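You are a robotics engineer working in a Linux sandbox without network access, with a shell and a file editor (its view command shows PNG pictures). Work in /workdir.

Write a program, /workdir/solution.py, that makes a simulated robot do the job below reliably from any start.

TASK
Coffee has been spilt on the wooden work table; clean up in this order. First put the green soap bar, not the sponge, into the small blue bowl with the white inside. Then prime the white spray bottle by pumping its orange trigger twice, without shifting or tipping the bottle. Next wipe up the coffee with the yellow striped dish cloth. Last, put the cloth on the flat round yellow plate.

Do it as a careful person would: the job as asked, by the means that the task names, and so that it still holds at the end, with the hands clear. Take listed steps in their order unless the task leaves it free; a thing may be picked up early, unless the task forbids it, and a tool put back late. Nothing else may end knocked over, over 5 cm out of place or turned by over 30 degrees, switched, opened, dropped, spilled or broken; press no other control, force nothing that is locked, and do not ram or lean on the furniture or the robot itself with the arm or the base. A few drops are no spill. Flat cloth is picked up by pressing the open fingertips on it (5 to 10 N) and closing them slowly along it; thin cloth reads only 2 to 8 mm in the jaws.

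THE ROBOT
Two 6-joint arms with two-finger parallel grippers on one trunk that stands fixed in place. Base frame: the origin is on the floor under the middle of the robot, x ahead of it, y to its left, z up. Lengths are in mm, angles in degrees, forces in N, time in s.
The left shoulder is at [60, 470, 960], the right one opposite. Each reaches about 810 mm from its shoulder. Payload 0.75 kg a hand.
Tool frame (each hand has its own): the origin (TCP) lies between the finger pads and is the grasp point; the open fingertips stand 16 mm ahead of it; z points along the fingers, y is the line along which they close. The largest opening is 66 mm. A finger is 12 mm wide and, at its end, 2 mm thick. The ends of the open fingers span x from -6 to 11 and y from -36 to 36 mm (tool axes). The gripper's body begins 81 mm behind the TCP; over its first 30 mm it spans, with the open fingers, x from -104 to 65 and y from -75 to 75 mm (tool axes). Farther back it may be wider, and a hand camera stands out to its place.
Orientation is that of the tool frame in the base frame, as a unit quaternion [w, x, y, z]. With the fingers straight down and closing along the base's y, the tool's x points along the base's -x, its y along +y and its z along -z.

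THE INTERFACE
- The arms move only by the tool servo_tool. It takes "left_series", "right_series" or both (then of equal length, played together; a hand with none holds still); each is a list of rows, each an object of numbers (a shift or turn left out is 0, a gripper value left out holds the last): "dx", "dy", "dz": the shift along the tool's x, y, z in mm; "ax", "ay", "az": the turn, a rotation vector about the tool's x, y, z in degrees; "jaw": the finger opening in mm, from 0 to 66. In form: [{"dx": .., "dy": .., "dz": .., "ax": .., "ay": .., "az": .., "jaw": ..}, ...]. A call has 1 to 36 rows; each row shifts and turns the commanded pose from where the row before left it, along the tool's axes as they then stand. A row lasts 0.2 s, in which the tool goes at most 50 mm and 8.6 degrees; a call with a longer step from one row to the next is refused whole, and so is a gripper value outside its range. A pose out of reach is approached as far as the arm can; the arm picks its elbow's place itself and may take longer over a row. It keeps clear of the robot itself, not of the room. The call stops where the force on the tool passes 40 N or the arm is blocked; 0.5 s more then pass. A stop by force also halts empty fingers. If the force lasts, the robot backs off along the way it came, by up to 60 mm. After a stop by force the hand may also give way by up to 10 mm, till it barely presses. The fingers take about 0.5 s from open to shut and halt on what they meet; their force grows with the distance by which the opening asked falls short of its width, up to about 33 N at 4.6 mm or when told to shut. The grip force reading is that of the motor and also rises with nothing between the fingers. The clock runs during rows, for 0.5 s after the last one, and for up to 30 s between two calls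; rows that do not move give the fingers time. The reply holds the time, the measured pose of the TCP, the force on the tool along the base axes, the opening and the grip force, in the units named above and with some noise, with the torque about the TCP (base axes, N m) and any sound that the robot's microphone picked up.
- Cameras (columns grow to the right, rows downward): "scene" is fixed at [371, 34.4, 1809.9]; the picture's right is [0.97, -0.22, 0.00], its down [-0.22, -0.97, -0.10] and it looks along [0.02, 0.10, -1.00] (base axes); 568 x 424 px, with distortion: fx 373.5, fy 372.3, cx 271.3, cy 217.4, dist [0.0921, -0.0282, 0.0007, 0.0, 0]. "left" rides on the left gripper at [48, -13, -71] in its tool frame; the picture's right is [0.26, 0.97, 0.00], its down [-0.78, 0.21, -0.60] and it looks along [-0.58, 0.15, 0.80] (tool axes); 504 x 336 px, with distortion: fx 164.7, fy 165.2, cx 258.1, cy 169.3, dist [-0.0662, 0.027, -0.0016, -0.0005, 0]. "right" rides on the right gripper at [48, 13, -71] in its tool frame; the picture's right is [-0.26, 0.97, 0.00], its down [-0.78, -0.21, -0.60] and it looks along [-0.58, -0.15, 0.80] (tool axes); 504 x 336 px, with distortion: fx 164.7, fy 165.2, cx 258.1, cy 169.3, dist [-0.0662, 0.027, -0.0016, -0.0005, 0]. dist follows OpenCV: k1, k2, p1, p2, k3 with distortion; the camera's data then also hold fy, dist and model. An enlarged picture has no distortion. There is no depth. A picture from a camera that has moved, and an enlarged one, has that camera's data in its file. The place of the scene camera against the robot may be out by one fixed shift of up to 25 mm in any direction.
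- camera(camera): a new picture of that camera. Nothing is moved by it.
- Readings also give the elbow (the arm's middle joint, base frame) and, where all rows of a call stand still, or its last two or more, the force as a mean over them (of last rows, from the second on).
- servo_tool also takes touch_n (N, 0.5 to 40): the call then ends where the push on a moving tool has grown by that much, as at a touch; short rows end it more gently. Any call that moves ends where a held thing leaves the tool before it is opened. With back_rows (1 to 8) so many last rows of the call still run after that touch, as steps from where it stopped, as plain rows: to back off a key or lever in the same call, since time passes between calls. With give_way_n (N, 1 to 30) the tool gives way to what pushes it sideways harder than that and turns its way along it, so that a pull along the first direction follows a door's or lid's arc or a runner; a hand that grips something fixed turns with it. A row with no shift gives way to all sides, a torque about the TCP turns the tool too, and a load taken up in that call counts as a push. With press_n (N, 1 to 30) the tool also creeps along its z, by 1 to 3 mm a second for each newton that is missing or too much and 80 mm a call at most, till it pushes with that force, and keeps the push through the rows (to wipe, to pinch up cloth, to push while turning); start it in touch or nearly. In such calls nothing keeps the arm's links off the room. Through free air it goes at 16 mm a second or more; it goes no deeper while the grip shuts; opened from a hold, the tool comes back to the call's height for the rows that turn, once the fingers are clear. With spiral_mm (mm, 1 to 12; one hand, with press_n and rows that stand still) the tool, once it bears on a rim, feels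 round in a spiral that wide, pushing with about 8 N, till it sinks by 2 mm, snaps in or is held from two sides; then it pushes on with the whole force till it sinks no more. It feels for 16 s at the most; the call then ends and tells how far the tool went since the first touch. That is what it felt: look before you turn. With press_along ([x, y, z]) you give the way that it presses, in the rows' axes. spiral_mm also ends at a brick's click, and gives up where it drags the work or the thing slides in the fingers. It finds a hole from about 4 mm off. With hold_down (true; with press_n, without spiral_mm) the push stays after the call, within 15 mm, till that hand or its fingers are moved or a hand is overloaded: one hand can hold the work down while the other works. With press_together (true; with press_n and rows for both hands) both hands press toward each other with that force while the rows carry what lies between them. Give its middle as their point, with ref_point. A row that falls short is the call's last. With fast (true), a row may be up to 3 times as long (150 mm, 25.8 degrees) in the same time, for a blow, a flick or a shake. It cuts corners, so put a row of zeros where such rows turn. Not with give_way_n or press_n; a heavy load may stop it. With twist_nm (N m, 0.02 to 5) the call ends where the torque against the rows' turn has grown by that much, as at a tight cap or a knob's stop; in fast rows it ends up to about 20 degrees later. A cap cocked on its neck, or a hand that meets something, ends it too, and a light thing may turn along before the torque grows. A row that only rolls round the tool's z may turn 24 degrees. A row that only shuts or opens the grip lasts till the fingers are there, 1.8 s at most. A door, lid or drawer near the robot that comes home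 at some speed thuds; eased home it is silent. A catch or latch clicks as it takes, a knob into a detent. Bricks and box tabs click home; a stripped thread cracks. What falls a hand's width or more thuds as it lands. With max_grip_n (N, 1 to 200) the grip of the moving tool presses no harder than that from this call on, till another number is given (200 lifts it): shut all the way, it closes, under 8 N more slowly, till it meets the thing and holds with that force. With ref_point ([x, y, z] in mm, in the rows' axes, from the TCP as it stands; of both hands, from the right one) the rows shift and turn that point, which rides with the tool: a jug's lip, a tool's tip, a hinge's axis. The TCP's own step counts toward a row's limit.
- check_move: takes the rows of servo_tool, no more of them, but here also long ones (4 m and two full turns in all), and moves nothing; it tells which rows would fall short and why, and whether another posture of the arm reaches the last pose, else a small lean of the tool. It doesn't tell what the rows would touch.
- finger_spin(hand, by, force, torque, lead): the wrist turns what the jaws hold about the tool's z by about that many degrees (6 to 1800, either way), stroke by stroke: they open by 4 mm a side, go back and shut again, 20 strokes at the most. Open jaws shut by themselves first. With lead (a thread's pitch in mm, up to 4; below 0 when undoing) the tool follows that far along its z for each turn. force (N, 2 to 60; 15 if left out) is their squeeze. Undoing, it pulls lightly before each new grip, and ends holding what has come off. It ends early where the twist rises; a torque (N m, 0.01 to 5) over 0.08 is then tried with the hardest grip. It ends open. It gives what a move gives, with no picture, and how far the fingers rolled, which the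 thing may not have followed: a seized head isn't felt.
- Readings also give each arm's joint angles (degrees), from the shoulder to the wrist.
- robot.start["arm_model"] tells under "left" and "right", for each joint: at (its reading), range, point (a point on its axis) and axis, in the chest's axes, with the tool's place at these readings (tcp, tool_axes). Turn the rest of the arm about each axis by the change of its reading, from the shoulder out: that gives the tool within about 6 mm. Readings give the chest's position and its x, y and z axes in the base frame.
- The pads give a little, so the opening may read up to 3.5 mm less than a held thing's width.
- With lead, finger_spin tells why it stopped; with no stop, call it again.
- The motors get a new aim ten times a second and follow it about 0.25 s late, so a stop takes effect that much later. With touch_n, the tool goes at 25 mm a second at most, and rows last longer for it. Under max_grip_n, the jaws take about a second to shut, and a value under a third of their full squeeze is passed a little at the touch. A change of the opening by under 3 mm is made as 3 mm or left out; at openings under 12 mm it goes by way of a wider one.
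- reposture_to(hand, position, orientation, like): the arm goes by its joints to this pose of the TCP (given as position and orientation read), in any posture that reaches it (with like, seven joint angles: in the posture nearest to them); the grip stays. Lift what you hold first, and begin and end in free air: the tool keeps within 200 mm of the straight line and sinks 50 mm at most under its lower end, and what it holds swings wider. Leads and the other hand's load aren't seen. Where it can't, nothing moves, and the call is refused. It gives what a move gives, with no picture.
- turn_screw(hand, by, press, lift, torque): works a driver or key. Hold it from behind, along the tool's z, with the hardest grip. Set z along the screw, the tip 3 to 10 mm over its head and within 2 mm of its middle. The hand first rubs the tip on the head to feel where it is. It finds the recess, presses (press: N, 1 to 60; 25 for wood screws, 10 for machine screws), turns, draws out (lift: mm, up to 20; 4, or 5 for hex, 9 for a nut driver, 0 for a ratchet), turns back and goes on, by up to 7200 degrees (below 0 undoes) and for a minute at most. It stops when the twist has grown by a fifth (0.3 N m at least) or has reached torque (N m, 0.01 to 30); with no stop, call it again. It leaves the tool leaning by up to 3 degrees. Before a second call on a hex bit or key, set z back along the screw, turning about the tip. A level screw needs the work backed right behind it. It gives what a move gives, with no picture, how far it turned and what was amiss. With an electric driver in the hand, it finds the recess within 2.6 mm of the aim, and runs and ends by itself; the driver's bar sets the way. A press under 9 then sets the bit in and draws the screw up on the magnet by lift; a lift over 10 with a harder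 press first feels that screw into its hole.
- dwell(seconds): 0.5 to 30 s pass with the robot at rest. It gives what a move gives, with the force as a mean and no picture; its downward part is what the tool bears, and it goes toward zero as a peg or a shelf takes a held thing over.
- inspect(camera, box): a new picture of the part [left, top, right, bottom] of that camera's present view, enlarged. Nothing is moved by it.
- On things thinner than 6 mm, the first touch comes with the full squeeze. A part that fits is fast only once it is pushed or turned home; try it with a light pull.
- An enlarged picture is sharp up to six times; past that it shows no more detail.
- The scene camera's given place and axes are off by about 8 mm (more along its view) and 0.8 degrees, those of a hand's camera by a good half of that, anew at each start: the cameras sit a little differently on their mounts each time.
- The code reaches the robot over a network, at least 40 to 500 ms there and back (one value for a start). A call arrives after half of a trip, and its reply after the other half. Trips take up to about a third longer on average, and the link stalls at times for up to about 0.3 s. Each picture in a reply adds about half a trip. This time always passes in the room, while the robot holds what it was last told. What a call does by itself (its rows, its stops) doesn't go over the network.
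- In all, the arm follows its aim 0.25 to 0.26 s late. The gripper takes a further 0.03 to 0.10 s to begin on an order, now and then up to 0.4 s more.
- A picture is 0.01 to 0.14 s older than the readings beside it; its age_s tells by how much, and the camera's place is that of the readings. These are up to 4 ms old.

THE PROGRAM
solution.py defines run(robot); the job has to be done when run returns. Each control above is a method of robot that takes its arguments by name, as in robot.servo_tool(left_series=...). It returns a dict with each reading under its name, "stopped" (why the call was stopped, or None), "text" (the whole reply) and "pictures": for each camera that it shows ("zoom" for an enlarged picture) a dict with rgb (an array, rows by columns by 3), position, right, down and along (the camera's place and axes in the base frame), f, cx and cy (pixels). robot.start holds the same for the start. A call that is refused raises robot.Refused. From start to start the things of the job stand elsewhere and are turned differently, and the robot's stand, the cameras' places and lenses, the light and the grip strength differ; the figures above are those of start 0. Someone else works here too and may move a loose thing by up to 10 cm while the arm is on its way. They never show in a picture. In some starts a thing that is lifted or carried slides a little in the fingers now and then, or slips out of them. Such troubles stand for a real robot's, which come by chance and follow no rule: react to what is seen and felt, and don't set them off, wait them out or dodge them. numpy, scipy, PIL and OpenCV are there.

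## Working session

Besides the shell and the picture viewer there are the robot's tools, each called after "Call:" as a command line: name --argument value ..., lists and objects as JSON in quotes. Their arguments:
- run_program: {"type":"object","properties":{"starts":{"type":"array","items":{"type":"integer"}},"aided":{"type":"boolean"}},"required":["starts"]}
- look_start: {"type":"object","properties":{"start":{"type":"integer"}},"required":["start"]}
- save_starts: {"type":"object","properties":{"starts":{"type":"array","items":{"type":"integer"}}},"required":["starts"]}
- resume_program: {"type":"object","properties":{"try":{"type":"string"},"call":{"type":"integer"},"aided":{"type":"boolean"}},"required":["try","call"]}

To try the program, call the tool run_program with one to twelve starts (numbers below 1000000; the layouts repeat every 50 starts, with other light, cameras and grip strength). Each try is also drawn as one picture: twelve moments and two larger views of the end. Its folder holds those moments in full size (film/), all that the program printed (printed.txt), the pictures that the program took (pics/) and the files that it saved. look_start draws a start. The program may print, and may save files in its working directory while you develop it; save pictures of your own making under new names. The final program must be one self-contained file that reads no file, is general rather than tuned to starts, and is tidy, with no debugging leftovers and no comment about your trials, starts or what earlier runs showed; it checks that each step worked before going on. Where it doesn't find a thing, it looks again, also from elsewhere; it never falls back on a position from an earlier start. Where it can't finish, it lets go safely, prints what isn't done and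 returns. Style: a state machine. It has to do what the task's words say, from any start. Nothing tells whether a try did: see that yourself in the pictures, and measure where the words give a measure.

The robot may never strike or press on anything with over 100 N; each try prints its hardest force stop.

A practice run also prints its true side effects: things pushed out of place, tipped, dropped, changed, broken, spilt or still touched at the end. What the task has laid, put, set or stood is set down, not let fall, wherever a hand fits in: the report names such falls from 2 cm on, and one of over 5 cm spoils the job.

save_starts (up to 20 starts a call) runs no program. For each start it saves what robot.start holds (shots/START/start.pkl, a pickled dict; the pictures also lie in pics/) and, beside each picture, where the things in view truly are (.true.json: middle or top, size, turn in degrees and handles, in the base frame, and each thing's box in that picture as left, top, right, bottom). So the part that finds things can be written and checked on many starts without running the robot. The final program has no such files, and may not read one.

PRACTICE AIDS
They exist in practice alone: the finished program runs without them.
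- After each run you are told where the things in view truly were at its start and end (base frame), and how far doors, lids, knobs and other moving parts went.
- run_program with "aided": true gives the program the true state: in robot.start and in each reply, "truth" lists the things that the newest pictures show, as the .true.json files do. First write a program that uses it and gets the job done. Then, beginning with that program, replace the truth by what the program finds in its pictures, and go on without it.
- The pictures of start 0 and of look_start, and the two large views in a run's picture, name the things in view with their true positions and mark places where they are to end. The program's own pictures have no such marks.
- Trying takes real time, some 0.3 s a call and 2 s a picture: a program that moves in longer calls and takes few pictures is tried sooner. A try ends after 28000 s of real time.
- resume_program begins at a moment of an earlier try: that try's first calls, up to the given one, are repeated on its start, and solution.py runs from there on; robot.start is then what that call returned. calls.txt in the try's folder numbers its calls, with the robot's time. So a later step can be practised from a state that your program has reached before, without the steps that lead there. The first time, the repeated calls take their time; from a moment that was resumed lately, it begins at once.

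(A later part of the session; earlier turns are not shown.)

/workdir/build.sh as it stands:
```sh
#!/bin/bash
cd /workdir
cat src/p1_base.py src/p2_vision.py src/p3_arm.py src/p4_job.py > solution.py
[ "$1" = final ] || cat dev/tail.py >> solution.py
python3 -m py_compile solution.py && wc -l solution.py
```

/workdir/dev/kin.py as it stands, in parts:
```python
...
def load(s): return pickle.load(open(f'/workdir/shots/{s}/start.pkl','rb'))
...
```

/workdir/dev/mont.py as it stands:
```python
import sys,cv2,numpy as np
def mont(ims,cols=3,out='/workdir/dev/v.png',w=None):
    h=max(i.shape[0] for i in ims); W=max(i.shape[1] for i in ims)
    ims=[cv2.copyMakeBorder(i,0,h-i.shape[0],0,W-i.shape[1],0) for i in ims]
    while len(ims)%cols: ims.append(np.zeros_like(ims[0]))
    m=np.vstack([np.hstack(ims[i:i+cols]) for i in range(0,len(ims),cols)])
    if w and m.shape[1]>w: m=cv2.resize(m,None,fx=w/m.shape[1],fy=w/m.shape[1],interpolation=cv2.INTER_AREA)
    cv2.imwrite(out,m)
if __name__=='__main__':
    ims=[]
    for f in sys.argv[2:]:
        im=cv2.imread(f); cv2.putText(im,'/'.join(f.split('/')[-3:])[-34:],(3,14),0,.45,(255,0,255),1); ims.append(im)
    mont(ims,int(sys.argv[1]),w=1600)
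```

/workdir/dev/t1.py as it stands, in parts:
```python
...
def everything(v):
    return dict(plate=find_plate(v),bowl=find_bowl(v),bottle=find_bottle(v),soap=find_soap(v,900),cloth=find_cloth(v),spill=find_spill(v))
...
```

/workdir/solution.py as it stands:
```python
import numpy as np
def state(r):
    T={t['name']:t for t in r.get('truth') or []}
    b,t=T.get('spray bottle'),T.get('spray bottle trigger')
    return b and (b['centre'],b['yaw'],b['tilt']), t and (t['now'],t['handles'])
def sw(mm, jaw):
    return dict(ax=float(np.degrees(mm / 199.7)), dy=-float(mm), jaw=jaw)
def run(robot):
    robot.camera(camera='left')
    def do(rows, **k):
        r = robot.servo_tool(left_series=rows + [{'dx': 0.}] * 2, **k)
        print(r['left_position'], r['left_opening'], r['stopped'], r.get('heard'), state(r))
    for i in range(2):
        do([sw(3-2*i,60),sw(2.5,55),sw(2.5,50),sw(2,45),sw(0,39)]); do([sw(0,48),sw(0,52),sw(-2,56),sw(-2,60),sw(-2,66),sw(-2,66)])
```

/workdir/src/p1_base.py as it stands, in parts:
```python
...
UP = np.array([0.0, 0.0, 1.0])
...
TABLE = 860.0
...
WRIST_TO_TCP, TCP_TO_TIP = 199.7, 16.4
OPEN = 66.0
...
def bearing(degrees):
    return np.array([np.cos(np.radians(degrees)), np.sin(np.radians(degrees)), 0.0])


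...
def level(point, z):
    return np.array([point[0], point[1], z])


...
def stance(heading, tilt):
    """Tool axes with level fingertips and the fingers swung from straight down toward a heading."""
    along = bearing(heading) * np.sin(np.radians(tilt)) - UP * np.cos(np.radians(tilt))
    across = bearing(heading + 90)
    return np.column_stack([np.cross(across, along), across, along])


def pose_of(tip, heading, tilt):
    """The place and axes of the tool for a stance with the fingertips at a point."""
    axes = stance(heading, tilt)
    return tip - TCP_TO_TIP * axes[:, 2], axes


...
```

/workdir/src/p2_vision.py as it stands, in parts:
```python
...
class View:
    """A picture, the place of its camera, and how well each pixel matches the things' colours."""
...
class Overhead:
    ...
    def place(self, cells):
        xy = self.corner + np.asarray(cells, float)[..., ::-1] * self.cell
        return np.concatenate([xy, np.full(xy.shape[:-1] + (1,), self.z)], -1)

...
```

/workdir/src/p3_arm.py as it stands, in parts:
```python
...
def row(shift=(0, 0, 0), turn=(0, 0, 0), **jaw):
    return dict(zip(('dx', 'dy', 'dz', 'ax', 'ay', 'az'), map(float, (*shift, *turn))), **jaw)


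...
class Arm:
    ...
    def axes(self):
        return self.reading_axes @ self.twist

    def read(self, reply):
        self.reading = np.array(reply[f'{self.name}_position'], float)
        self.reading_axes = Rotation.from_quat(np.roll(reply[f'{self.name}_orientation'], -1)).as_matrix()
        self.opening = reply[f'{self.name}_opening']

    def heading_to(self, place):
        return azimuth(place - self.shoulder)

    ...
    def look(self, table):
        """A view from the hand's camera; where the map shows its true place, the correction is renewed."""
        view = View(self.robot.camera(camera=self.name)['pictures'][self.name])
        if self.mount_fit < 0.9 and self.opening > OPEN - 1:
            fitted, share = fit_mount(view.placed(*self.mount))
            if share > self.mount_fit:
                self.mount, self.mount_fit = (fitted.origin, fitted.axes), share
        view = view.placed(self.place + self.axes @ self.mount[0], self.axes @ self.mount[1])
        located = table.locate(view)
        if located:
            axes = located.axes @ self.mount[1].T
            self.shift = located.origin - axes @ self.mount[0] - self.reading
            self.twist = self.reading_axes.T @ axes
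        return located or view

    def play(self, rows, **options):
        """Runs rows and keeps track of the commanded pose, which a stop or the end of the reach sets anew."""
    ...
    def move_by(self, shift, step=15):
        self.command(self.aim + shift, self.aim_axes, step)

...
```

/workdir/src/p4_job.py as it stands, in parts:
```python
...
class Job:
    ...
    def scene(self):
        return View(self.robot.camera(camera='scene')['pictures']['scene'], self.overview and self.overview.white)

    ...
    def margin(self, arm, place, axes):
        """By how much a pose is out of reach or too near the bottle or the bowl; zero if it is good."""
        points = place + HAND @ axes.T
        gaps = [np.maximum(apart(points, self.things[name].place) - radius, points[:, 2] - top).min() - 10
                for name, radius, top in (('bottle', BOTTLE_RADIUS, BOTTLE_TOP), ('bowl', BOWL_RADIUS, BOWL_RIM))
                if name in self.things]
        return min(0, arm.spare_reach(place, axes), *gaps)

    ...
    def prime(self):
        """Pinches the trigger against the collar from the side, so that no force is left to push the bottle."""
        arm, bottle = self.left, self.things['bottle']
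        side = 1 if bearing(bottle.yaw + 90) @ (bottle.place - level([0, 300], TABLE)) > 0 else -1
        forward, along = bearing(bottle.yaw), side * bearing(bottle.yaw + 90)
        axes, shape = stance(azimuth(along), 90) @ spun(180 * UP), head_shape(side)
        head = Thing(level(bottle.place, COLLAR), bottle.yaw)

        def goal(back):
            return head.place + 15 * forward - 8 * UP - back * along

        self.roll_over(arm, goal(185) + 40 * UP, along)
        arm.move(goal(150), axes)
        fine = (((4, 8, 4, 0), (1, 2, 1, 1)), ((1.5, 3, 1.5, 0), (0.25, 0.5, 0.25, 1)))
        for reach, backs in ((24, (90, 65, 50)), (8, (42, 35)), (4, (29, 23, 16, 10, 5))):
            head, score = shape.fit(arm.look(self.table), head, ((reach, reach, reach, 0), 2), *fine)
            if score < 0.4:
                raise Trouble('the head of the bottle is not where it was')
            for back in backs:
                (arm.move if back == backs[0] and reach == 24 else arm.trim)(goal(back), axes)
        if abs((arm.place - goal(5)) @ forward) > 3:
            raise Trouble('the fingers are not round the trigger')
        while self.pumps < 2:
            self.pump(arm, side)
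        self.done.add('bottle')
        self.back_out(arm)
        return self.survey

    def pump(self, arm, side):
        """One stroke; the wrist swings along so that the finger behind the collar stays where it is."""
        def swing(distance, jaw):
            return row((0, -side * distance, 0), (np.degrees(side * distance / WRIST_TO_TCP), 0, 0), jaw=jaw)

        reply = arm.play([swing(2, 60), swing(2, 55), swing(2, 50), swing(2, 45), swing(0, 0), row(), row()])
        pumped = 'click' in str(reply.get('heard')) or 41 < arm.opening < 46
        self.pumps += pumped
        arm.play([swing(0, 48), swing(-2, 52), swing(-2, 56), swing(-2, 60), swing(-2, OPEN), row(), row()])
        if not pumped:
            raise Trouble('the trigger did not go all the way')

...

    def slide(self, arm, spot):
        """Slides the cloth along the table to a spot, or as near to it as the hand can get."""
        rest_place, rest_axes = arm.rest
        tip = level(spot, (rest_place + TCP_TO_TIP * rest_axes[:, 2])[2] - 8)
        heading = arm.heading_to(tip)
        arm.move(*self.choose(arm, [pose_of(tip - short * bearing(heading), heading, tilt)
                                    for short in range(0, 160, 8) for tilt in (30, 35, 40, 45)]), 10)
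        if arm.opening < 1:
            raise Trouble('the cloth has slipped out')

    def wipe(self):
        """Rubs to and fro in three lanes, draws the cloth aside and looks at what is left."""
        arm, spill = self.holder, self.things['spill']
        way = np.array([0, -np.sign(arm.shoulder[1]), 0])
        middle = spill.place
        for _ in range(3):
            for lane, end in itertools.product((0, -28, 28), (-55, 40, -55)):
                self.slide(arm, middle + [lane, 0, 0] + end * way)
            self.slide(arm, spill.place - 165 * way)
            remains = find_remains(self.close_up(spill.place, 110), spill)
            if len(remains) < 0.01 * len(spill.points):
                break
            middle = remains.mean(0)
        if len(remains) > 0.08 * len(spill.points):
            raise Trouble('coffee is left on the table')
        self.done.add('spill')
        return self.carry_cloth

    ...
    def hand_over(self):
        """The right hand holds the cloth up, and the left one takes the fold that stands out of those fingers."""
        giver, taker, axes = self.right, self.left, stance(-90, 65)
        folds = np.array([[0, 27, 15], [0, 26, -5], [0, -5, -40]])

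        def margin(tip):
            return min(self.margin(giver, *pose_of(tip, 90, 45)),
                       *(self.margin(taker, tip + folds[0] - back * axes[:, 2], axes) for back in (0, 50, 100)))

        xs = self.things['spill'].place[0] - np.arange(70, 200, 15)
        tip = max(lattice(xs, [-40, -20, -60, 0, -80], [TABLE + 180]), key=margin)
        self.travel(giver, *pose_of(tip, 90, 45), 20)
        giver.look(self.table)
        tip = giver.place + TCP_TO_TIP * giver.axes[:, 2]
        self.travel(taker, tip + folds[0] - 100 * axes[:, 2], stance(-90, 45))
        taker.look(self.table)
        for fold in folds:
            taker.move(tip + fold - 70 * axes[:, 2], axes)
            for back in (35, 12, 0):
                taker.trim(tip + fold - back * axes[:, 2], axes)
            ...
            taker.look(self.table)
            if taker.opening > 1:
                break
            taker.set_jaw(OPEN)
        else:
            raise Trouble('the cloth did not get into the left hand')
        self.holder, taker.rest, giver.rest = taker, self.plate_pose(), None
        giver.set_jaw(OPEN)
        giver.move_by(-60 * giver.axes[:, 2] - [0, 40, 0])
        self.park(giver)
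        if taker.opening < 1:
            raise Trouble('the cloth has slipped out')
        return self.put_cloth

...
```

```bash
cd /workdir && cut -c1-200 runs/015_start0/printed.txt | head -20; grep -v "truth\|bottle \[" runs/015_start0/log.txt | cut -c1-170 | sed -n '/wipe/,$p' | sed -n '10,75p'
```

```text
hand_over: the cloth did not get into the left hand
take_cloth: the left hand cannot get there
put_cloth: the left hand fell short of its goal
take_cloth: the left hand fell short of its goal
take_cloth: stopped in row 3 (left hand): the arm was blocked (hand on the other arm); the commanded pose is now the measured one
survey: stopped in row 3 (left hand): the force on the tool passed its limit at 40 N (the readings are from after the stop) (hand on the other arm); the commanded pose is now the measured one
take_cloth: the left hand cannot get there
take_cloth: tried too often
take_cloth: tried too often
take_cloth: tried too often
take_cloth: tried too often
Not done: putting the cloth on the plate
 184.7 #95 r wipe/slide/move P=[ 531.8 -124.4  886.9] e=[ 0.3 10.3  9. ] F=[15. 13.  8.] q=[35 31 84  6 37 -1] j=3.1 
 184.7    close_up v17
 188.0 #97 r hand_over/move_by P=[ 529.5 -133.3  985.4] e=[ -2.    1.4 -22.5] F=[ 1.  1. -9.] q=[34 26 72  4 58  1] j=3.1 
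 190.9 #98 r hand_over/travel/move P=[ 441.4  -44.7 1073.9] e=[ 1.4 -3.2  2.3] F=[-18. -11.  -7.] q=[ 37  23  66  36  69 -56] j=3.1 
 190.9    look v18  shift=[ 3.9 11.3 -2.7] twist=[ 2.   3.8 -3.1] P=[ 435.2  -43.9 1067.4] level=1.1 mount=[ 53.8  17.  -72.3] 0.97 white=[243. 240. 239.]
 196.7 #100 l hand_over/travel/move P=[ 437.6  101.7 1016.1] e=[-2.4  1.7  1.1] F=[-15.   5.   3.] q=[  26   24  105  106   69 -128] j=66.1 
 196.7    look v19 NOFIX shift=[ 6.7  8.3 -0.3] twist=[ 0.5 -0.8  3.6] P=[ 437.6  101.7 1016.1] level=-0.2 mount=[ 37.9  -9.6 -65. ] 0.91 white=[216. 211. 213.]
 199.2 #102 l hand_over/trim P=[ 436.3   36.5 1008.7] e=[-1.3  2.1  0.2] F=[-14.  10.   3.] q=[  33   30   97  111   63 -128] j=66.1 
 199.2    look v20 NOFIX shift=[ 6.7  8.3 -0.3] twist=[ 0.5 -0.8  3.6] P=[ 436.3   36.5 1008.7] level=0.2 mount=[ 37.9  -9.6 -65. ] 0.91 white=[218. 212. 214.]
 201.1 #104 l hand_over/trim P=[ 434.2    2.  1010.4] e=[-2.4  3.   1.1] F=[-14.  13.   2.] q=[  37   32   92  112   59 -127] j=66.1 
 201.1    look v21 NOFIX shift=[ 6.7  8.3 -0.3] twist=[ 0.5 -0.8  3.6] P=[ 434.2    2.  1010.4] level=0.2 mount=[ 37.9  -9.6 -65. ] 0.91 white=[228. 222. 224.]
 203.2 #106 l hand_over/trim P=[ 436.5  -34.7 1009.2] e=[-1.1  2.1  0.8] F=[-15.  14.   2.] q=[  40   36   84  113   56 -124] j=66.1 
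 203.2    look v22 NOFIX shift=[ 6.7  8.3 -0.3] twist=[ 0.5 -0.8  3.6] P=[ 436.5  -34.7 1009.2] level=0.0 mount=[ 37.9  -9.6 -65. ] 0.91 white=[223. 217. 219.]
 205.8 #108 l hand_over/set_jaw P=[ 436.8  -35.9 1008.9] e=[-0.8  0.9  0.5] F=[-8.  7.  3.] q=[  40   37   84  113   55 -124] j=0.0 
 207.8 #109 l recover/set_jaw P=[ 437.5  -36.1 1009.1] e=[-0.1  0.7  0.7] F=[-9.  8.  3.] q=[  40   37   84  113   55 -124] j=66.1 
 209.0 #110 r recover/move P=[ 436.4  -43.8 1065.7] e=[ 1.2  0.1 -1.7] F=[9. 7. 6.] q=[ 37  23  66  37  69 -56] j=3.1 
 211.4 #111 r recover/travel/move P=[ 465.1  -74.7 1049. ] e=[  1.7   1.6 -16.7] F=[ 7.  6. -5.] q=[41 17 75  8 54 -2] j=3.1 
 213.8 #112 r recover/travel/move P=[ 568.4 -107.8 1066.8] e=[-2.   0.9  1.1] F=[-16. -14.  -8.] q=[ 40  46  20 -15  89  39] j=3.1 
 216.4 #113 r recover/lay_down/trim P=[ 570.3 -110.2  910.9] e=[ -2.1  -0.6 -10.6] F=[12. 10.  3.] q=[ 40  41  59 -20  58  51] j=2.8 
 217.6 #114 r recover/lay_down/trim P=[ 570.2 -107.7  907.9] e=[ -2.4   0.4 -13.2] F=[ 8.  8. -0.] q=[ 40  41  60 -20  57  51] j=2.8 
 218.8 #115 r recover/lay_down/trim P=[ 569.7 -106.7  899.4] e=[ -3.1   2.4 -14.4] F=[15. 14.  1.] q=[ 40  41  62 -20  54  51] j=2.8 
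 220.0 #116 r recover/lay_down/touch_down/move_by P=[ 570.2 -106.4  899.8] e=[ -2.6   2.7 -11. ] F=[11. 10.  2.] q=[ 40  41  62 -20  54  51] j=2.8 
 221.3 #117 r recover/lay_down/touch_down/move_by P=[ 570.8 -106.5  898.9] e=[-2.   2.6 -8.9] F=[13. 11.  1.] q=[ 40  41  62 -20  54  51] j=2.8 
 222.5 #118 r recover/lay_down/touch_down/move_by P=[ 571.3 -106.2  898.8] e=[-1.5  2.9 -6. ] F=[9. 7. 2.] q=[ 40  41  62 -20  53  51] j=2.8 
 223.7 #119 r recover/lay_down/touch_down/move_by P=[ 571.  -106.3  896.1] e=[-1.8  2.8 -5.7] F=[9. 8. 3.] q=[ 40  41  63 -21  53  51] j=2.8 
 224.9 #120 r recover/lay_down/touch_down/move_by P=[ 571.7 -106.3  896.3] e=[-1.1  2.8 -2.5] F=[7. 7. 4.] q=[ 40  41  63 -21  52  52] j=2.8 
 227.0 #121 r recover/lay_down/set_jaw P=[ 571.9 -106.4  895.5] e=[-0.9  2.7 -3.3] F=[-3. -3. -0.] q=[ 40  41  63 -21  52  52] j=66.1 
 229.6 #122 r recover/lay_down/move_by P=[ 561.4 -109.9  990.8] e=[  1.3  -0.8 -25.1] F=[ 2.  0. -8.] q=[ 40  37  51 -18  69  46] j=66.1 
 231.2 #123 r recover/set_jaw P=[ 561.3 -109.8  992. ] e=[  1.2  -0.7 -23.9] F=[ 4.  2. -7.] q=[ 40  37  51 -18  69  46] j=66.1 
 235.0 #124 l survey/park/travel/move P=[ 173.5  234.2 1017.4] e=[ 3.5 -0.8 -2.6] F=[  7. -14.   3.] q=[ 67 -16 115  -1  82   6] j=66.1 
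 238.8 #125 r survey/park/travel/move P=[ 172.4 -231.1 1018.4] e=[ 2.4  3.9 -1.6] F=[ 7. 10.  2.] q=[ 63 -22 120   2  78   1] j=66.1 
 238.8    scene v23
 238.8    find_plate [527. 382. 879.] yaw 0 [0.73]
 238.8    find_bowl [443. 201. 921.] yaw 0 [0.53]
 238.8    find_cloth [ 520.5 -102.9  868. ] n=999 depth=26 []
 238.8    find_soap [447.6 203.8 900. ] yaw 132 [0.41]
 244.3 #127 l take_cloth/travel/move P=[495.3 -79.3 976.6] e=[-18.   14.3   2.2] F=[-14.  18.  -2.] q=[53 59 18 -1 65  4] j=66.1  left hand out of reach, approached as fa
 244.3    look v24  shift=[10.1  2.3  3.8] twist=[ 0.4 -1.   3.2] P=[498.7 -85.3 980.7] level=0.3 mount=[ 37.9  -9.6 -65. ] 0.91 white=[208. 203. 205.]
 244.3    find_cloth [545.6 -97.7 868. ] n=1688 depth=32 []
 247.5 #129 l recover/set_jaw P=[499.4 -85.2 980.3] e=[-17.3  14.4   1.8] F=[-9. 12. -1.] q=[53 60 17 -1 66  4] j=66.1 
 249.3 #130 r recover/set_jaw P=[ 171.2 -232.6 1017.4] e=[ 1.2  2.4 -2.6] F=[3. 6. 1.] q=[ 63 -23 120   2  78   1] j=66.1 
 253.8 #131 l survey/park/travel/move P=[ 161.1  249.8 1037.6] e=[-8.9 14.8 17.6] F=[  7. -13.   4.] q=[ 68 -20 116   0  87   6] j=66.1 
 253.8    scene v25
 253.8    find_plate [527. 382. 879.] yaw 0 [0.73]
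 253.8    find_bowl [443. 201. 921.] yaw 0 [0.53]
 253.8    find_cloth [ 523.2 -100.2  868. ] n=1102 depth=27 []
 253.8    find_soap [445.1 203.1 900. ] yaw 127 [0.4]
 259.4 #133 l take_cloth/travel/move P=[496.3 -75.9 976.4] e=[-20.9  15.8   2. ] F=[-22.  30.  -6.] q=[52 52 31 -2 59  4] j=66.1 
 259.4    look v26  shift=[9.2 1.8 4.8] twist=[ 0.1 -1.1  3.1] P=[495.4 -76.4 977.4] level=0.7 mount=[ 37.9  -9.6 -65. ] 0.91 white=[205. 202. 204.]
 259.4    find_cloth [537.8 -93.7 868. ] n=1682 depth=35 []
 262.4 #135 l take_cloth/trim P=[526.1 -84.4 939.2] e=[-25.1  17.3   6.8] F=[-12.  14.   0.] q=[51 64 16 -1 60  4] j=66.1  left hand out of reach, approached as far as th
 262.4    look v27  shift=[11.   2.9  4.3] twist=[ 0.6 -1.   3.2] P=[527.9 -83.3 938.7] level=-0.5 mount=[ 37.9  -9.6 -65. ] 0.91 white=[211. 207. 211.]
 262.4    find_cloth [ 542. -105.  868.] n=1289 depth=29 []
 265.1 #137 l take_cloth/trim P=[530.2 -81.  889.1] e=[-25.2  22.3 -13.5] F=[ 20. -25.   1.] q=[51 64 26 -2 52  5] j=66.1 
 265.1    look v28 NOFIX shift=[11.   2.9  4.3] twist=[ 0.6 -1.   3.2] P=[530.2 -81.  889.1] level=0.2 mount=[ 37.9  -9.6 -65. ] 0.91 white=[209. 204. 207.]
 265.1    find_cloth [ 644. -193.  868.] n=3789 depth=25 []
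 267.1 #139 l take_cloth/trim P=[532.7 -84.8 900.8] e=[-22.8  23.5  -9.1] F=[ 16. -20.   1.] q=[51 64 24 -1 52  5] j=66.1 
 267.1    look v29  shift=[9.7 2.6 3.4] twist=[ 0.3 -0.9  3. ] P=[531.4 -85.1 899.9] level=-0.0 mount=[ 37.9  -9.6 -65. ] 0.91 white=[211. 206. 208.]
 269.4 #141 l take_cloth/trim P=[528.9 -86.5 887.5] e=[-24.2  22.9 -10. ] F=[ 20. -24.   1.] q=[51 63 27 -2 49  5] j=66.1 
 270.7 #142 l take_cloth/touch_down/move_by P=[528.7 -86.8 883.9] e=[-24.4  22.6 -10.6] F=[ 25. -30.   2.] q=[51 63 28 -2 48  5] j=65.8 
 271.9 #143 l take_cloth/touch_down/move_by P=[528.7 -86.8 884.2] e=[-24.4  22.6  -7.3] F=[ 6. -6. -0.] q=[51 63 28 -2 48  5] j=65.8 
 273.1 #144 l take_cloth/touch_down/move_by P=[529.5 -87.8 884.9] e=[-23.6  21.6  -3.6] F=[ 16. -20.   2.] q=[51 63 28 -2 48  5] j=66.1 
 274.3 #145 l take_cloth/touch_down/move_by P=[529.1 -87.6 883.3] e=[-24.   21.8  -2.2] F=[ 22. -27.   4.] q=[51 63 30 -2 46  6] j=65.8 
 275.5 #146 l take_cloth/touch_down/move_by P=[529.  -87.5 883.2] e=[-24.1  21.9   0.7] F=[ 23. -27.   5.] q=[51 62 31 -2 46  6] j=65.8 
 276.9 #147 l take_cloth/touch_down/move_by P=[529.2 -87.6 883.3] e=[-23.9  21.8   3.8] F=[ 14. -17.   4.] q=[51 62 31 -2 45  6] j=66.1 
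 294.4 #148 l take_cloth/set_jaw P=[528.6 -87.5 883.7] e=[-24.5  21.9   4.2] F=[ 6. -9.  3.] q=[51 62 31 -2 46  5] j=4.9 
```

```bash
cd /workdir && cat > dev/t5.py <<'EOF'
import sys; sys.path.insert(0,'/workdir/dev')
from t1 import *
import pickle
out={}
for s in range(40):
    v=View(load(s)['pictures']['scene'])
    T={t['name']:t for t in json.load(open(glob.glob(f'/workdir/shots/{s}/pics/*scene.true.json')[0]))['things']}
    F=everything(v); out[s]=(F,T)
    c=np.array(T['side plate']['centre'][:2]); sh=c-[520,370]
    def g(n): return (np.array(T[n]['centre'][:2])-sh).round().astype(int) if n in T else None
    off=F['plate'].place[:2]-c if F['plate'] else 0*c
    print(s,sh,'bowl',g('small blue bowl'),'bottle',g('spray bottle'),T.get('spray bottle',{}).get('yaw'),'cloth',g('dish cloth'),T.get('dish cloth',{}).get('yaw'),'soap',g('olive oil soap bar'),T.get('olive oil soap bar',{}).get('yaw'),'spill',None if not F['spill'] else ((F['spill'].place[:2]-off-sh).round(),len(F['spill'].points)*4))
pickle.dump({s:({k:(None if t is None else tuple(t)) for k,t in F.items()},T) for s,(F,T) in out.items()},open('dev/things.pkl','wb'))
EOF
python3 dev/t5.py
```

```text
0 [0. 0.] bowl [436 196] bottle [590 167] 90.0 cloth [ 510 -117] None soap [520 370] -90.0 spill (array([531.,  27.]), 4724)
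1 [50.  0.] bowl [434 167] bottle None None cloth [ 510 -117] None soap [520 370] -90.0 spill (array([531.,  28.]), 4780)
2 [  0. -50.] bowl [429 202] bottle None None cloth [ 510 -117] None soap [520 370] -90.0 spill (array([530.,  26.]), 4984)
3 [-50. -50.] bowl [460 181] bottle [590 167] 90.0 cloth [ 510 -117] None soap [520 370] -90.0 spill (array([530.,  30.]), 4716)
4 [ 50. -50.] bowl [428 148] bottle None None cloth [ 510 -117] None soap [520 370] -90.0 spill (array([531.,  31.]), 4628)
5 [ -50. -100.] bowl [472 189] bottle None None cloth [ 510 -117] None soap [520 370] -90.0 spill (array([526.,  31.]), 4760)
6 [  0. -50.] bowl [440 171] bottle None None cloth [ 510 -117] None soap [520 370] -90.0 spill (array([528.,  26.]), 4904)
7 [  0. -50.] bowl [433 189] bottle [590 167] 90.0 cloth [ 510 -117] None soap [520 370] -90.0 spill (array([529.,  36.]), 4628)
8 [ -50. -100.] bowl [459 158] bottle [590 167] 90.0 cloth [ 510 -117] None soap [520 370] -90.0 spill (array([526.,  32.]), 4740)
9 [   0. -100.] bowl [441 177] bottle [590 167] 90.0 cloth [ 510 -117] None soap [520 370] -90.0 spill (array([526.,  33.]), 4520)
10 [0. 0.] bowl [474 161] bottle [590 167] 90.0 cloth [ 510 -117] None soap [520 370] -90.0 spill (array([524.,  30.]), 4624)
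11 [-50.   0.] bowl [466 172] bottle [590 167] 90.0 cloth [ 510 -117] None soap [520 370] -90.0 spill (array([534.,  35.]), 4688)
12 [ -50. -100.] bowl [447 147] bottle [590 167] 90.0 cloth [ 510 -117] None soap [520 370] -90.0 spill (array([526.,  41.]), 3900)
13 [-50. -50.] bowl [466 171] bottle [590 167] 90.0 cloth [ 510 -117] None soap [520 370] -90.0 spill (array([526.,  36.]), 4588)
14 [-50. -50.] bowl [429 171] bottle [590 167] 90.0 cloth [ 510 -117] None soap [520 370] -90.0 spill (array([534.,  29.]), 4836)
15 [-50.   0.] bowl [463 183] bottle [590 167] 90.0 cloth [ 510 -117] None soap [520 370] -90.0 spill (array([527.,  32.]), 4600)
16 [-50. -50.] bowl [447 164] bottle [590 167] 90.0 cloth [ 510 -117] None soap [520 370] -90.0 spill (array([521.,  26.]), 4816)
17 [  0. -50.] bowl [431 177] bottle None None cloth [ 510 -117] None soap [520 370] -90.0 spill (array([527.,  37.]), 4588)
18 [-50.   0.] bowl [473 189] bottle [590 167] 90.0 cloth [ 510 -117] None soap [520 370] -90.0 spill (array([533.,  30.]), 4548)
19 [0. 0.] bowl [437 176] bottle [590 167] 90.0 cloth [ 510 -117] None soap [520 370] -90.0 spill (array([532.,  22.]), 3512)
20 [  0. -50.] bowl [428 195] bottle [590 167] 90.0 cloth [ 510 -117] None soap [520 370] -90.0 spill (array([529.,  28.]), 4704)
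21 [-50.   0.] bowl [456 169] bottle [590 167] 90.0 cloth [ 510 -117] None soap [520 370] -90.0 spill (array([529.,  27.]), 4860)
22 [-50.   0.] bowl [458 204] bottle [590 167] 90.0 cloth [ 510 -117] None soap [520 370] -90.0 spill (array([535.,  28.]), 4348)
23 [-50. -50.] bowl [433 166] bottle [590 167] 90.0 cloth [ 510 -117] None soap [520 370] -90.0 spill (array([530.,  39.]), 3576)
24 [  0. -50.] bowl [462 195] bottle None None cloth [ 510 -117] None soap [520 370] -90.0 spill (array([530.,  35.]), 4436)
25 [  0. -50.] bowl [426 141] bottle None None cloth [ 510 -117] None soap [520 370] -90.0 spill (array([536.,  27.]), 4864)
26 [-50. -50.] bowl None bottle None None cloth [ 510 -117] None soap [520 370] -90.0 spill (array([530.,  26.]), 4844)
27 [  0. -50.] bowl None bottle None None cloth [ 510 -117] None soap [520 370] -90.0 spill (array([525.,  31.]), 4728)
28 [ -50. -100.] bowl [437 156] bottle [590 167] 90.0 cloth [ 510 -117] None soap [520 370] -90.0 spill (array([523.,  27.]), 4492)
29 [-50. -50.] bowl [427 169] bottle None None cloth [ 510 -117] None soap [520 370] -90.0 spill (array([532.,  34.]), 4696)
30 [  0. -50.] bowl [460 177] bottle [590 167] 90.0 cloth [ 510 -117] None soap [520 370] -90.0 spill (array([528.,  31.]), 4800)
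31 [  0. -50.] bowl [469 192] bottle None None cloth [ 510 -117] None soap [520 370] -90.0 spill (array([522.,  38.]), 4412)
32 [  50. -100.] bowl [429 158] bottle None None cloth [ 510 -117] None soap [520 370] -90.0 spill (array([527.,  36.]), 4504)
33 [50.  0.] bowl [437 193] bottle [590 167] 90.0 cloth [ 510 -117] None soap [520 370] -90.0 spill (array([527.,  29.]), 4784)
34 [0. 0.] bowl [438 169] bottle [590 167] 90.0 cloth [ 510 -117] None soap [520 370] -90.0 spill (array([533.,  23.]), 4760)
35 [0. 0.] bowl [464 174] bottle [590 167] 90.0 cloth [ 510 -117] None soap [520 370] -90.0 spill (array([522.,  31.]), 4692)
36 [0. 0.] bowl [440 176] bottle [590 167] 90.0 cloth [ 510 -117] None soap [520 370] -90.0 spill (array([529.,  29.]), 4640)
37 [50.  0.] bowl [440 162] bottle None None cloth [ 510 -117] None soap [520 370] -90.0 spill (array([525.,  28.]), 4584)
38 [  0. -50.] bowl [468 176] bottle [590 167] 90.0 cloth [ 510 -117] None soap [520 370] -90.0 spill (array([525.,  33.]), 4564)
39 [  0. -50.] bowl None bottle None None cloth [ 510 -117] None soap [520 370] -90.0 spill (array([535.,  21.]), 4880)
```

```bash
cd /workdir && cat > dev/t6.py <<'EOF'
import sys,pickle; sys.path.insert(0,'/workdir/dev')
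for p in ('p1_base','p2_vision','p3_arm','p4_job'): exec(open(f'/workdir/src/{p}.py').read())
np.set_printoptions(precision=1, suppress=True, linewidth=170)
D=pickle.load(open('/workdir/dev/things.pkl','rb'))
def mk(name):
    a=Arm.__new__(Arm); a.name=name; a.shoulder=SHOULDERS[name]; a.shift=np.zeros(3); return a
def job_for(s):
    F,T=D[s]; sh=np.r_[np.array(T['side plate']['centre'][:2])-[520,370],0]
    j=Job.__new__(Job); j.left=mk('left'); j.right=mk('right')
    b=np.array(T['small blue bowl']['centre']) if 'small blue bowl' in T else sh+[430,145,0]
    j.things=dict(bowl=Thing(b,0),bottle=Thing(sh+[590,167,860],0),plate=Thing(sh+[520,370,879],0),spill=Thing(sh+[529,30,860],0))
    return j,sh
if __name__=='__main__':
  for s in (0,1,4,5,8,9,12,25,26,32,37,10):
    j,sh=job_for(s); print(s,sh[:2],j.things['bowl'].place[:2]-sh[:2])
    for y in (50,30,10,-10):
        line=[]
        for x in (440,460,480,500,530):
            tip=sh+[x,y,866]; rad=j.left.heading_to(tip); best=None
            for tilt in (25,32,39,45):
                for h in (0,-15,15,30,45,-30):
                    m=j.margin(j.left,*pose_of(tip,rad+h,tilt))
                    if best is None or m>best[0]: best=(m,tilt,h)
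            line.append('%4.0f t%d h%3d'%best)
        print('   y',y,' | '.join(line))
EOF
python3 dev/t6.py
```

```text
0 [0. 0.] [436. 196.]
   y 50    0 t25 h 15 |    0 t25 h 15 |    0 t25 h 15 |    0 t25 h 15 |    0 t25 h 30
   y 30    0 t25 h  0 |    0 t25 h  0 |    0 t25 h  0 |    0 t25 h  0 |    0 t25 h 15
   y 10    0 t25 h  0 |    0 t25 h  0 |    0 t25 h  0 |    0 t25 h  0 |    0 t32 h  0
   y -10    0 t25 h  0 |    0 t25 h  0 |    0 t25 h  0 |    0 t25 h  0 |    0 t32 h  0
1 [50.  0.] [434. 167.]
   y 50   -7 t45 h 45 |   -8 t25 h 45 |   -6 t32 h 45 |   -4 t32 h 45 |   -4 t32 h 30
   y 30    0 t25 h 30 |    0 t25 h 30 |    0 t39 h 45 |   -0 t39 h 45 |   -8 t32 h 15
   y 10    0 t25 h  0 |    0 t25 h 15 |    0 t39 h 45 |   -1 t32 h 15 |    0 t39 h 15
   y -10    0 t25 h  0 |    0 t32 h 30 |    0 t32 h  0 |    0 t39 h 15 |    0 t45 h 15
4 [ 50. -50.] [428. 148.]
   y 50  -17 t25 h-30 |  -14 t25 h-15 |  -14 t25 h  0 |  -21 t25 h  0 |  -24 t39 h 30
   y 30   -9 t39 h 45 |   -9 t45 h 45 |  -14 t45 h 45 |  -18 t39 h 30 |  -21 t45 h 30
   y 10    0 t45 h 45 |  -10 t45 h 45 |  -11 t39 h 30 |  -18 t39 h 15 |  -21 t45 h 15
   y -10    0 t39 h 30 |   -7 t45 h 30 |  -11 t39 h 15 |  -16 t45 h 15 |  -21 t45 h  0
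5 [ -50. -100.] [472. 189.]
   y 50    0 t25 h 30 |    0 t25 h 30 |    0 t32 h 45 |    0 t39 h 45 |   -4 t32 h 30
   y 30    0 t25 h  0 |    0 t25 h  0 |    0 t39 h 45 |    0 t45 h 45 |   -6 t32 h 15
   y 10    0 t25 h  0 |    0 t32 h 15 |    0 t32 h  0 |    0 t32 h  0 |    0 t39 h 15
   y -10    0 t32 h  0 |    0 t32 h  0 |    0 t39 h  0 |    0 t39 h  0 |    0 t45 h  0
8 [ -50. -100.] [459. 158.]
   y 50  -11 t45 h 45 |  -14 t25 h-15 |  -14 t25 h-15 |  -14 t25 h  0 |  -15 t25 h 15
   y 30    0 t32 h 45 |   -1 t32 h 45 |   -6 t45 h 45 |  -11 t39 h 45 |  -11 t39 h 30
   y 10    0 t25 h 15 |    0 t45 h 45 |   -1 t45 h 45 |   -9 t32 h 15 |  -16 t39 h 30
   y -10    0 t39 h 30 |    0 t39 h 30 |   -6 t39 h 30 |  -11 t45 h 30 |  -10 t39 h  0
9 [   0. -100.] [441. 177.]
   y 50   -0 t39 h 45 |   -2 t39 h 45 |   -8 t45 h 45 |  -16 t39 h 30 |  -17 t39 h 30
   y 30    0 t45 h 45 |   -2 t45 h 45 |   -7 t32 h 15 |  -12 t39 h 30 |  -15 t39 h 15
   y 10    0 t39 h 30 |   -1 t45 h 30 |   -8 t45 h 30 |  -12 t39 h 15 |  -13 t45 h 15
   y -10    0 t39 h  0 |   -2 t39 h  0 |   -8 t45 h 15 |  -10 t45 h 15 |  -22 t45 h  0
12 [ -50. -100.] [447. 147.]
   y 50  -19 t25 h-30 |  -18 t25 h-30 |  -14 t25 h-15 |  -14 t25 h  0 |  -15 t25 h 15
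   y 30  -10 t25 h 45 |  -14 t45 h 45 |  -14 t25 h  0 |  -14 t25 h  0 |  -20 t32 h 30
   y 10    0 t39 h 45 |   -2 t39 h 45 |   -8 t45 h 45 |  -11 t39 h 30 |  -16 t39 h 30
   y -10    0 t45 h 45 |   -1 t32 h 15 |  -10 t32 h 15 |  -12 t39 h 15 |  -13 t39 h  0
25 [  0. -50.] [426. 141.]
   y 50  -22 t25 h-30 |  -19 t25 h-15 |  -14 t25 h  0 |  -14 t25 h  0 |  -14 t25 h 15
   y 30  -14 t25 h-15 |  -14 t25 h  0 |  -14 t25 h  0 |  -14 t25 h  0 |  -15 t32 h 30
   y 10    0 t32 h 45 |   -5 t32 h 45 |  -10 t32 h 30 |   -9 t32 h 30 |  -11 t32 h  0
   y -10    0 t25 h 15 |    0 t45 h 45 |   -6 t45 h 45 |   -9 t32 h  0 |   -7 t39 h  0
26 [-50. -50.] [430. 145.]
   y 50  -19 t25 h-30 |  -16 t25 h-15 |  -14 t25 h  0 |  -14 t25 h  0 |  -11 t25 h 45
   y 30  -14 t25 h-15 |  -14 t25 h  0 |  -14 t25 h  0 |   -8 t25 h 45 |   -2 t32 h 45
   y 10    0 t25 h 45 |    0 t25 h 45 |   -1 t32 h 45 |   -0 t25 h 30 |   -3 t32 h 30
   y -10    0 t25 h 15 |    0 t25 h 15 |   -0 t25 h 15 |   -1 t25 h  0 |    0 t32 h  0
32 [  50. -100.] [429. 158.]
   y 50  -19 t45 h 45 |  -20 t45 h 45 |  -26 t32 h  0 |  -30 t45 h 30 |  -29 t39 h  0
   y 30  -11 t39 h 30 |  -19 t39 h 30 |  -21 t45 h 30 |  -28 t39 h 15 |  -30 t45 h  0
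   y 10   -7 t45 h 30 |  -18 t39 h 15 |  -21 t45 h 15 |  -26 t45 h 15 |  -39 t45 h  0
   y -10  -16 t39 h  0 |  -19 t45 h 15 |  -22 t45 h  0 |  -34 t45 h  0 |  -54 t45 h  0
37 [50.  0.] [440. 162.]
   y 50   -9 t39 h 45 |  -12 t45 h 45 |  -12 t39 h 45 |  -10 t32 h 45 |   -9 t32 h 30
   y 30    0 t25 h 30 |    0 t32 h 45 |    0 t39 h 45 |   -1 t39 h 45 |   -9 t32 h 15
   y 10    0 t25 h  0 |    0 t25 h 15 |    0 t39 h 45 |   -1 t32 h 15 |   -8 t39 h 15
   y -10    0 t25 h  0 |    0 t32 h 30 |    0 t32 h  0 |    0 t45 h 30 |   -5 t45 h 15
10 [0. 0.] [474. 161.]
   y 50    0 t45 h 45 |   -7 t45 h 45 |  -11 t45 h 45 |  -14 t45 h 45 |  -12 t25 h 45
   y 30    0 t25 h 15 |    0 t25 h 30 |    0 t25 h 45 |    0 t25 h 45 |   -1 t32 h 45
   y 10    0 t25 h  0 |    0 t25 h  0 |    0 t25 h 15 |    0 t25 h 15 |    0 t39 h 45
   y -10    0 t25 h  0 |    0 t25 h  0 |    0 t25 h  0 |    0 t25 h  0 |    0 t39 h 30
```

```bash
cd /workdir && python3 - <<'EOF'
import re
p='src/p4_job.py'; s=open(p).read()
def rep(a,b):
    global s
    assert s.count(a)==1,(s.count(a),a)
    s=s.replace(a,b)
rep('''            return head.place + 15 * forward - 8 * UP - back * along
''','''            return head.place + 15 * forward - 6 * UP - back * along
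''')
rep('''        for reach, backs in ((24, (90, 65, 50)), (8, (42, 35)), (4, (29, 23, 16, 10, 5))):
''','''        for reach, backs in ((24, (95, 68, 50)), (8, (42, 35)), (4, (29, 23, 16, 10, 5))):
''')
rep('''                (arm.move if back == backs[0] and reach == 24 else arm.trim)(goal(back), axes)
''','''                (arm.move if back > 90 else arm.trim)(goal(back), axes)
''')
rep('''        reply = arm.play([swing(2, 60), swing(2, 55), swing(2, 50), swing(2, 45), swing(0, 0), row(), row()])
        pumped = 'click' in str(reply.get('heard')) or 41 < arm.opening < 46
        self.pumps += pumped
        arm.play([swing(0, 48), swing(-2, 52), swing(-2, 56), swing(-2, 60), swing(-2, OPEN), row(), row()])
''','''        reply = arm.play([swing(2, 60), swing(2.5, 55), swing(2.5, 50), swing(2, 45), swing(0, 39), row(), row()])
        pumped = 'click' in str(reply.get('heard')) or 41 < arm.opening < 47
        self.pumps += pumped
        arm.play([swing(0, 48), swing(0, 52), swing(-2, 56), swing(-2, 60), swing(-2.5, OPEN), swing(-2.5, OPEN),
                  row(), row()])
''')
rep('''    def slide(self, arm, spot):
        """Slides the cloth along the table to a spot, or as near to it as the hand can get."""
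        rest_place, rest_axes = arm.rest
        tip = level(spot, (rest_place + TCP_TO_TIP * rest_axes[:, 2])[2] - 8)
        heading = arm.heading_to(tip)
''','''    def slide(self, arm, spot, heading):
        """Slides the cloth along the table to a spot, or as near to it as the hand can get."""
        rest_place, rest_axes = arm.rest
        tip = level(spot, (rest_place + TCP_TO_TIP * rest_axes[:, 2])[2] - 8)
''')
rep('''                self.slide(arm, middle + [lane, 0, 0] + end * way)
            self.slide(arm, spill.place - 165 * way)
''','''                spot = middle + [lane, 0, 0] + end * way
                self.slide(arm, spot, arm.heading_to(spot))
            self.slide(arm, spill.place - 160 * way, 0)
''')
rep('''        giver, taker, axes = self.right, self.left, stance(-90, 65)
        folds = np.array([[0, 27, 15], [0, 26, -5], [0, -5, -40]])
''','''        giver, taker, heading, axes = self.right, self.left, 70, stance(-90, 65)
        folds = [ahead * bearing(heading) + rise * UP for ahead, rise in ((28, 15), (26, -5), (-5, -40))]
''')
rep('''pose_of(tip, 90, 45)),''','''pose_of(tip, heading, 45)),''')
rep('''[-40, -20, -60, 0, -80], [TABLE + 180]''','''[-20, 0, -40], [TABLE + 185]''')
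rep('''*pose_of(tip, 90, 45), 20)''','''*pose_of(tip, heading, 45), 20)''')
rep('''        giver.move_by(-60 * giver.axes[:, 2] - [0, 40, 0])
''','''        taker.move_by(-70 * axes[:, 2])
''')
open(p,'w').write(s)
p='src/p3_arm.py'; s=open(p).read()
rep("self.opening > OPEN - 1:","self.opening > OPEN - 1.5:")
open(p,'w').write(s)
EOF
./build.sh
```

```text
998 solution.py
```

Call:
run_program --starts '[32,15,12]' --aided true

```text
start 32: the program ran to its end; ended at 302 s after 182 calls; force stops 0; side effects: none; picture: runs/020_start32/film.png
truly, at the start (base frame, mm): olive oil soap bar middle [570.0, 270.0, 884.0], turned -90.0 degrees; grater bowl top [479.0, 58.0, 867.0], turned -7.0 degrees; spray bottle trigger middle [640.0, 31.0, 1085.0], turned to -0.0 degrees (shut 0.0, open 20.0); dish cloth middle [560.0, -217.0, 862.0], its own corners [[448.0, -167.0, 861.0], [449.0, -168.0, 863.0], [664.0, -163.0, 863.0], [666.0, -162.0, 861.0]], 54% lying open; side plate middle [570.0, 270.0, 869.0], turned -90.0 degrees; green olive middle [524.0, 700.0, 876.0], turned 32.0 degrees; green olive middle [543.0, 673.0, 876.0], turned -25.0 degrees; green olive middle [551.0, 713.0, 876.0], turned 83.0 degrees; green olive middle [567.0, 736.0, 876.0], turned -61.0 degrees; green olive middle [564.0, 689.0, 876.0], turned -47.0 degrees; olive dish middle [560.0, 700.0, 875.0], turned 90.0 degrees; green olive middle [590.0, 693.0, 876.0], turned 70.0 degrees; green olive middle [592.0, 720.0, 876.0], turned 102.0 degrees; bean beaker middle [540.0, 920.0, 903.0], turned 90.0 degrees; small blue bowl middle [479.0, 58.0, 891.0], turned -7.0 degrees; almond dish middle [560.0, 500.0, 877.0], turned 90.0 degrees
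truly, at the end (base frame, mm): olive oil soap bar middle [477.0, 48.0, 910.0], turned -45.0 degrees; spray bottle trigger middle [645.0, 27.0, 1085.0], turned to -0.0 degrees (shut 0.0, open 20.0); dish cloth middle [560.0, -217.0, 862.0], its own corners [[448.0, -167.0, 861.0], [449.0, -168.0, 863.0], [664.0, -163.0, 863.0], [666.0, -162.0, 861.0]], 54% lying open; side plate middle [570.0, 270.0, 869.0], turned -90.0 degrees; small blue bowl middle [479.0, 45.0, 891.0], turned -2.0 degrees
truly, parts that move: spray bottle trigger turns from 0 (shut) to 20 (open) degrees: -0 at the start, -0 to 20 on the way, -0 at the end; almond cracker lever turns from -75 (shut) to 3 (open) degrees: -75 at the start, -75 to -75 on the way, -75 at the end; work table middle drawer slides from 0 (shut) to 340 (open) mm: 0 at the start, 0 to 0 on the way, 0 at the end; work table right drawer slides from 0 (shut) to 340 (open) mm: 0 at the start, 0 to 0 on the way, 0 at the end; citrus press ram slides from 0 (shut) to 75 (open) mm: -0 at the start, -0 to -0 on the way, -0 at the end; citrus press lever turns from 0 (shut) to 100 (open) degrees: -0 at the start, -0 to -0 on the way, -0 at the end
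take_cloth: tried too often
take_cloth: tried too often
take_cloth: tried too often
take_cloth: tried too often
take_cloth: tried too often
take_cloth: tried too often
take_cloth: tried too often
take_cloth: tried too often
take_cloth: tried too often
take_cloth: tried too often
take_cloth: tried too often
Not done: wiping up the coffee; putting the cloth on the plate

start 15: the program ran to its end; ended at 214 s after 123 calls; force stops 0; side effects: none; picture: runs/020_start15/film.png
truly, at the start (base frame, mm): olive oil soap bar middle [470.0, 370.0, 884.0], turned -90.0 degrees; grater bowl top [413.0, 183.0, 867.0], turned -152.0 degrees; spray bottle trigger middle [540.0, 131.0, 1085.0], turned to -0.0 degrees (shut 0.0, open 20.0); dish cloth middle [460.0, -117.0, 862.0], its own corners [[348.0, -67.0, 861.0], [349.0, -68.0, 863.0], [564.0, -63.0, 863.0], [566.0, -61.0, 861.0]], 54% lying open; side plate middle [470.0, 370.0, 869.0], turned -90.0 degrees; small blue bowl middle [413.0, 183.0, 891.0], turned -152.0 degrees; spray bottle middle [540.0, 167.0, 995.0], turned 90.0 degrees; work table right drawer middle [540.0, 145.0, 731.0], slid to 0.0 (shut 0.0, open 340.0)
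truly, at the end (base frame, mm): olive oil soap bar middle [414.0, 181.0, 911.0], turned -52.0 degrees; grater bowl top [414.0, 183.0, 867.0], turned -153.0 degrees; spray bottle trigger middle [512.0, 127.0, 1085.0], turned to -0.0 degrees (shut 0.0, open 20.0); dish cloth middle [478.0, 370.0, 884.0], its own corners [[477.0, 326.0, 869.0], [486.0, 328.0, 871.0], [391.0, 368.0, 876.0], [441.0, 396.0, 869.0]], 21% lying open; side plate middle [470.0, 370.0, 869.0], turned -90.0 degrees; small blue bowl middle [414.0, 183.0, 891.0], turned -153.0 degrees; tomato jar middle [436.0, -389.0, 902.0], turned -87.0 degrees; spray bottle middle [523.0, 162.0, 995.0], turned 72.0 degrees; tomato jar middle [435.0, -517.0, 902.0], turned -110.0 degrees; almond middle [415.0, 583.0, 875.0], turned 95.0 degrees; almond middle [447.0, 566.0, 875.0], turned 64.0 degrees
truly, parts that move: spray bottle trigger turns from 0 (shut) to 20 (open) degrees: -0 at the start, -0 to 20 on the way, -0 at the end; work table right drawer slides from 0 (shut) to 340 (open) mm: 0 at the start, 0 to 0 on the way, 0 at the end; almond cracker lever turns from -75 (shut) to 3 (open) degrees: -75 at the start, -75 to -75 on the way, -75 at the end; work table middle drawer slides from 0 (shut) to 340 (open) mm: 0 at the start, 0 to 0 on the way, 0 at the end; citrus press ram slides from 0 (shut) to 75 (open) mm: -0 at the start, -0 to -0 on the way, -0 at the end; citrus press lever turns from 0 (shut) to 100 (open) degrees: -0 at the start, -0 to -0 on the way, -0 at the end; clock pendulum turns from -14 (shut) to 14 (open) degrees: 0 at the start, 0 to 0 on the way, 0 at the end
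All done.

start 12: the program ran to its end; ended at 216 s after 131 calls; force stops 0; side effects: none; picture: runs/020_start12/film.png
truly, at the start (base frame, mm): olive oil soap bar middle [470.0, 270.0, 884.0], turned -90.0 degrees; grater bowl top [397.0, 47.0, 867.0], turned -180.0 degrees; spray bottle trigger middle [540.0, 31.0, 1085.0], turned to -0.0 degrees (shut 0.0, open 20.0); dish cloth middle [460.0, -217.0, 862.0], its own corners [[348.0, -167.0, 861.0], [349.0, -168.0, 863.0], [564.0, -163.0, 863.0], [566.0, -161.0, 861.0]], 54% lying open; side plate middle [470.0, 270.0, 869.0], turned -90.0 degrees; small blue bowl middle [397.0, 47.0, 891.0], turned -180.0 degrees; spray bottle middle [540.0, 67.0, 995.0], turned 90.0 degrees; almond middle [447.0, 466.0, 875.0], turned 64.0 degrees
truly, at the end (base frame, mm): olive oil soap bar middle [399.0, 46.0, 908.0], turned -70.0 degrees; spray bottle trigger middle [535.0, 25.0, 1085.0], turned to -0.0 degrees (shut 0.0, open 20.0); dish cloth middle [475.0, 286.0, 882.0], its own corners [[476.0, 240.0, 869.0], [495.0, 219.0, 870.0], [416.0, 312.0, 875.0], [480.0, 308.0, 869.0]], 20% lying open; side plate middle [470.0, 270.0, 869.0], turned -90.0 degrees; small blue bowl middle [399.0, 46.0, 891.0], turned -178.0 degrees; almond middle [415.0, 483.0, 875.0], turned 95.0 degrees; almond middle [447.0, 466.0, 875.0], turned 64.0 degrees; almond middle [422.0, 512.0, 875.0], turned -21.0 degrees; almond middle [480.0, 468.0, 875.0], turned 74.0 degrees; almond dish middle [460.0, 500.0, 877.0], turned 90.0 degrees; almond middle [459.0, 509.0, 875.0], turned -54.0 degrees; spray bottle middle [538.0, 62.0, 995.0], turned 86.0 degrees; almond middle [440.0, 543.0, 875.0], turned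 -145.0 degrees; almond middle [492.0, 516.0, 875.0], turned 12.0 degrees; almond middle [479.0, 543.0, 875.0], turned -180.0 degrees
truly, parts that move: spray bottle trigger turns from 0 (shut) to 20 (open) degrees: -0 at the start, -0 to 20 on the way, -0 at the end; work table right drawer slides from 0 (shut) to 340 (open) mm: 0 at the start, 0 to 0 on the way, 0 at the end; almond cracker lever turns from -75 (shut) to 3 (open) degrees: -75 at the start, -75 to -75 on the way, -75 at the end; citrus press ram slides from 0 (shut) to 75 (open) mm: -0 at the start, -0 to -0 on the way, -0 at the end; citrus press lever turns from 0 (shut) to 100 (open) degrees: -0 at the start, -0 to -0 on the way, -0 at the end
All done.
```

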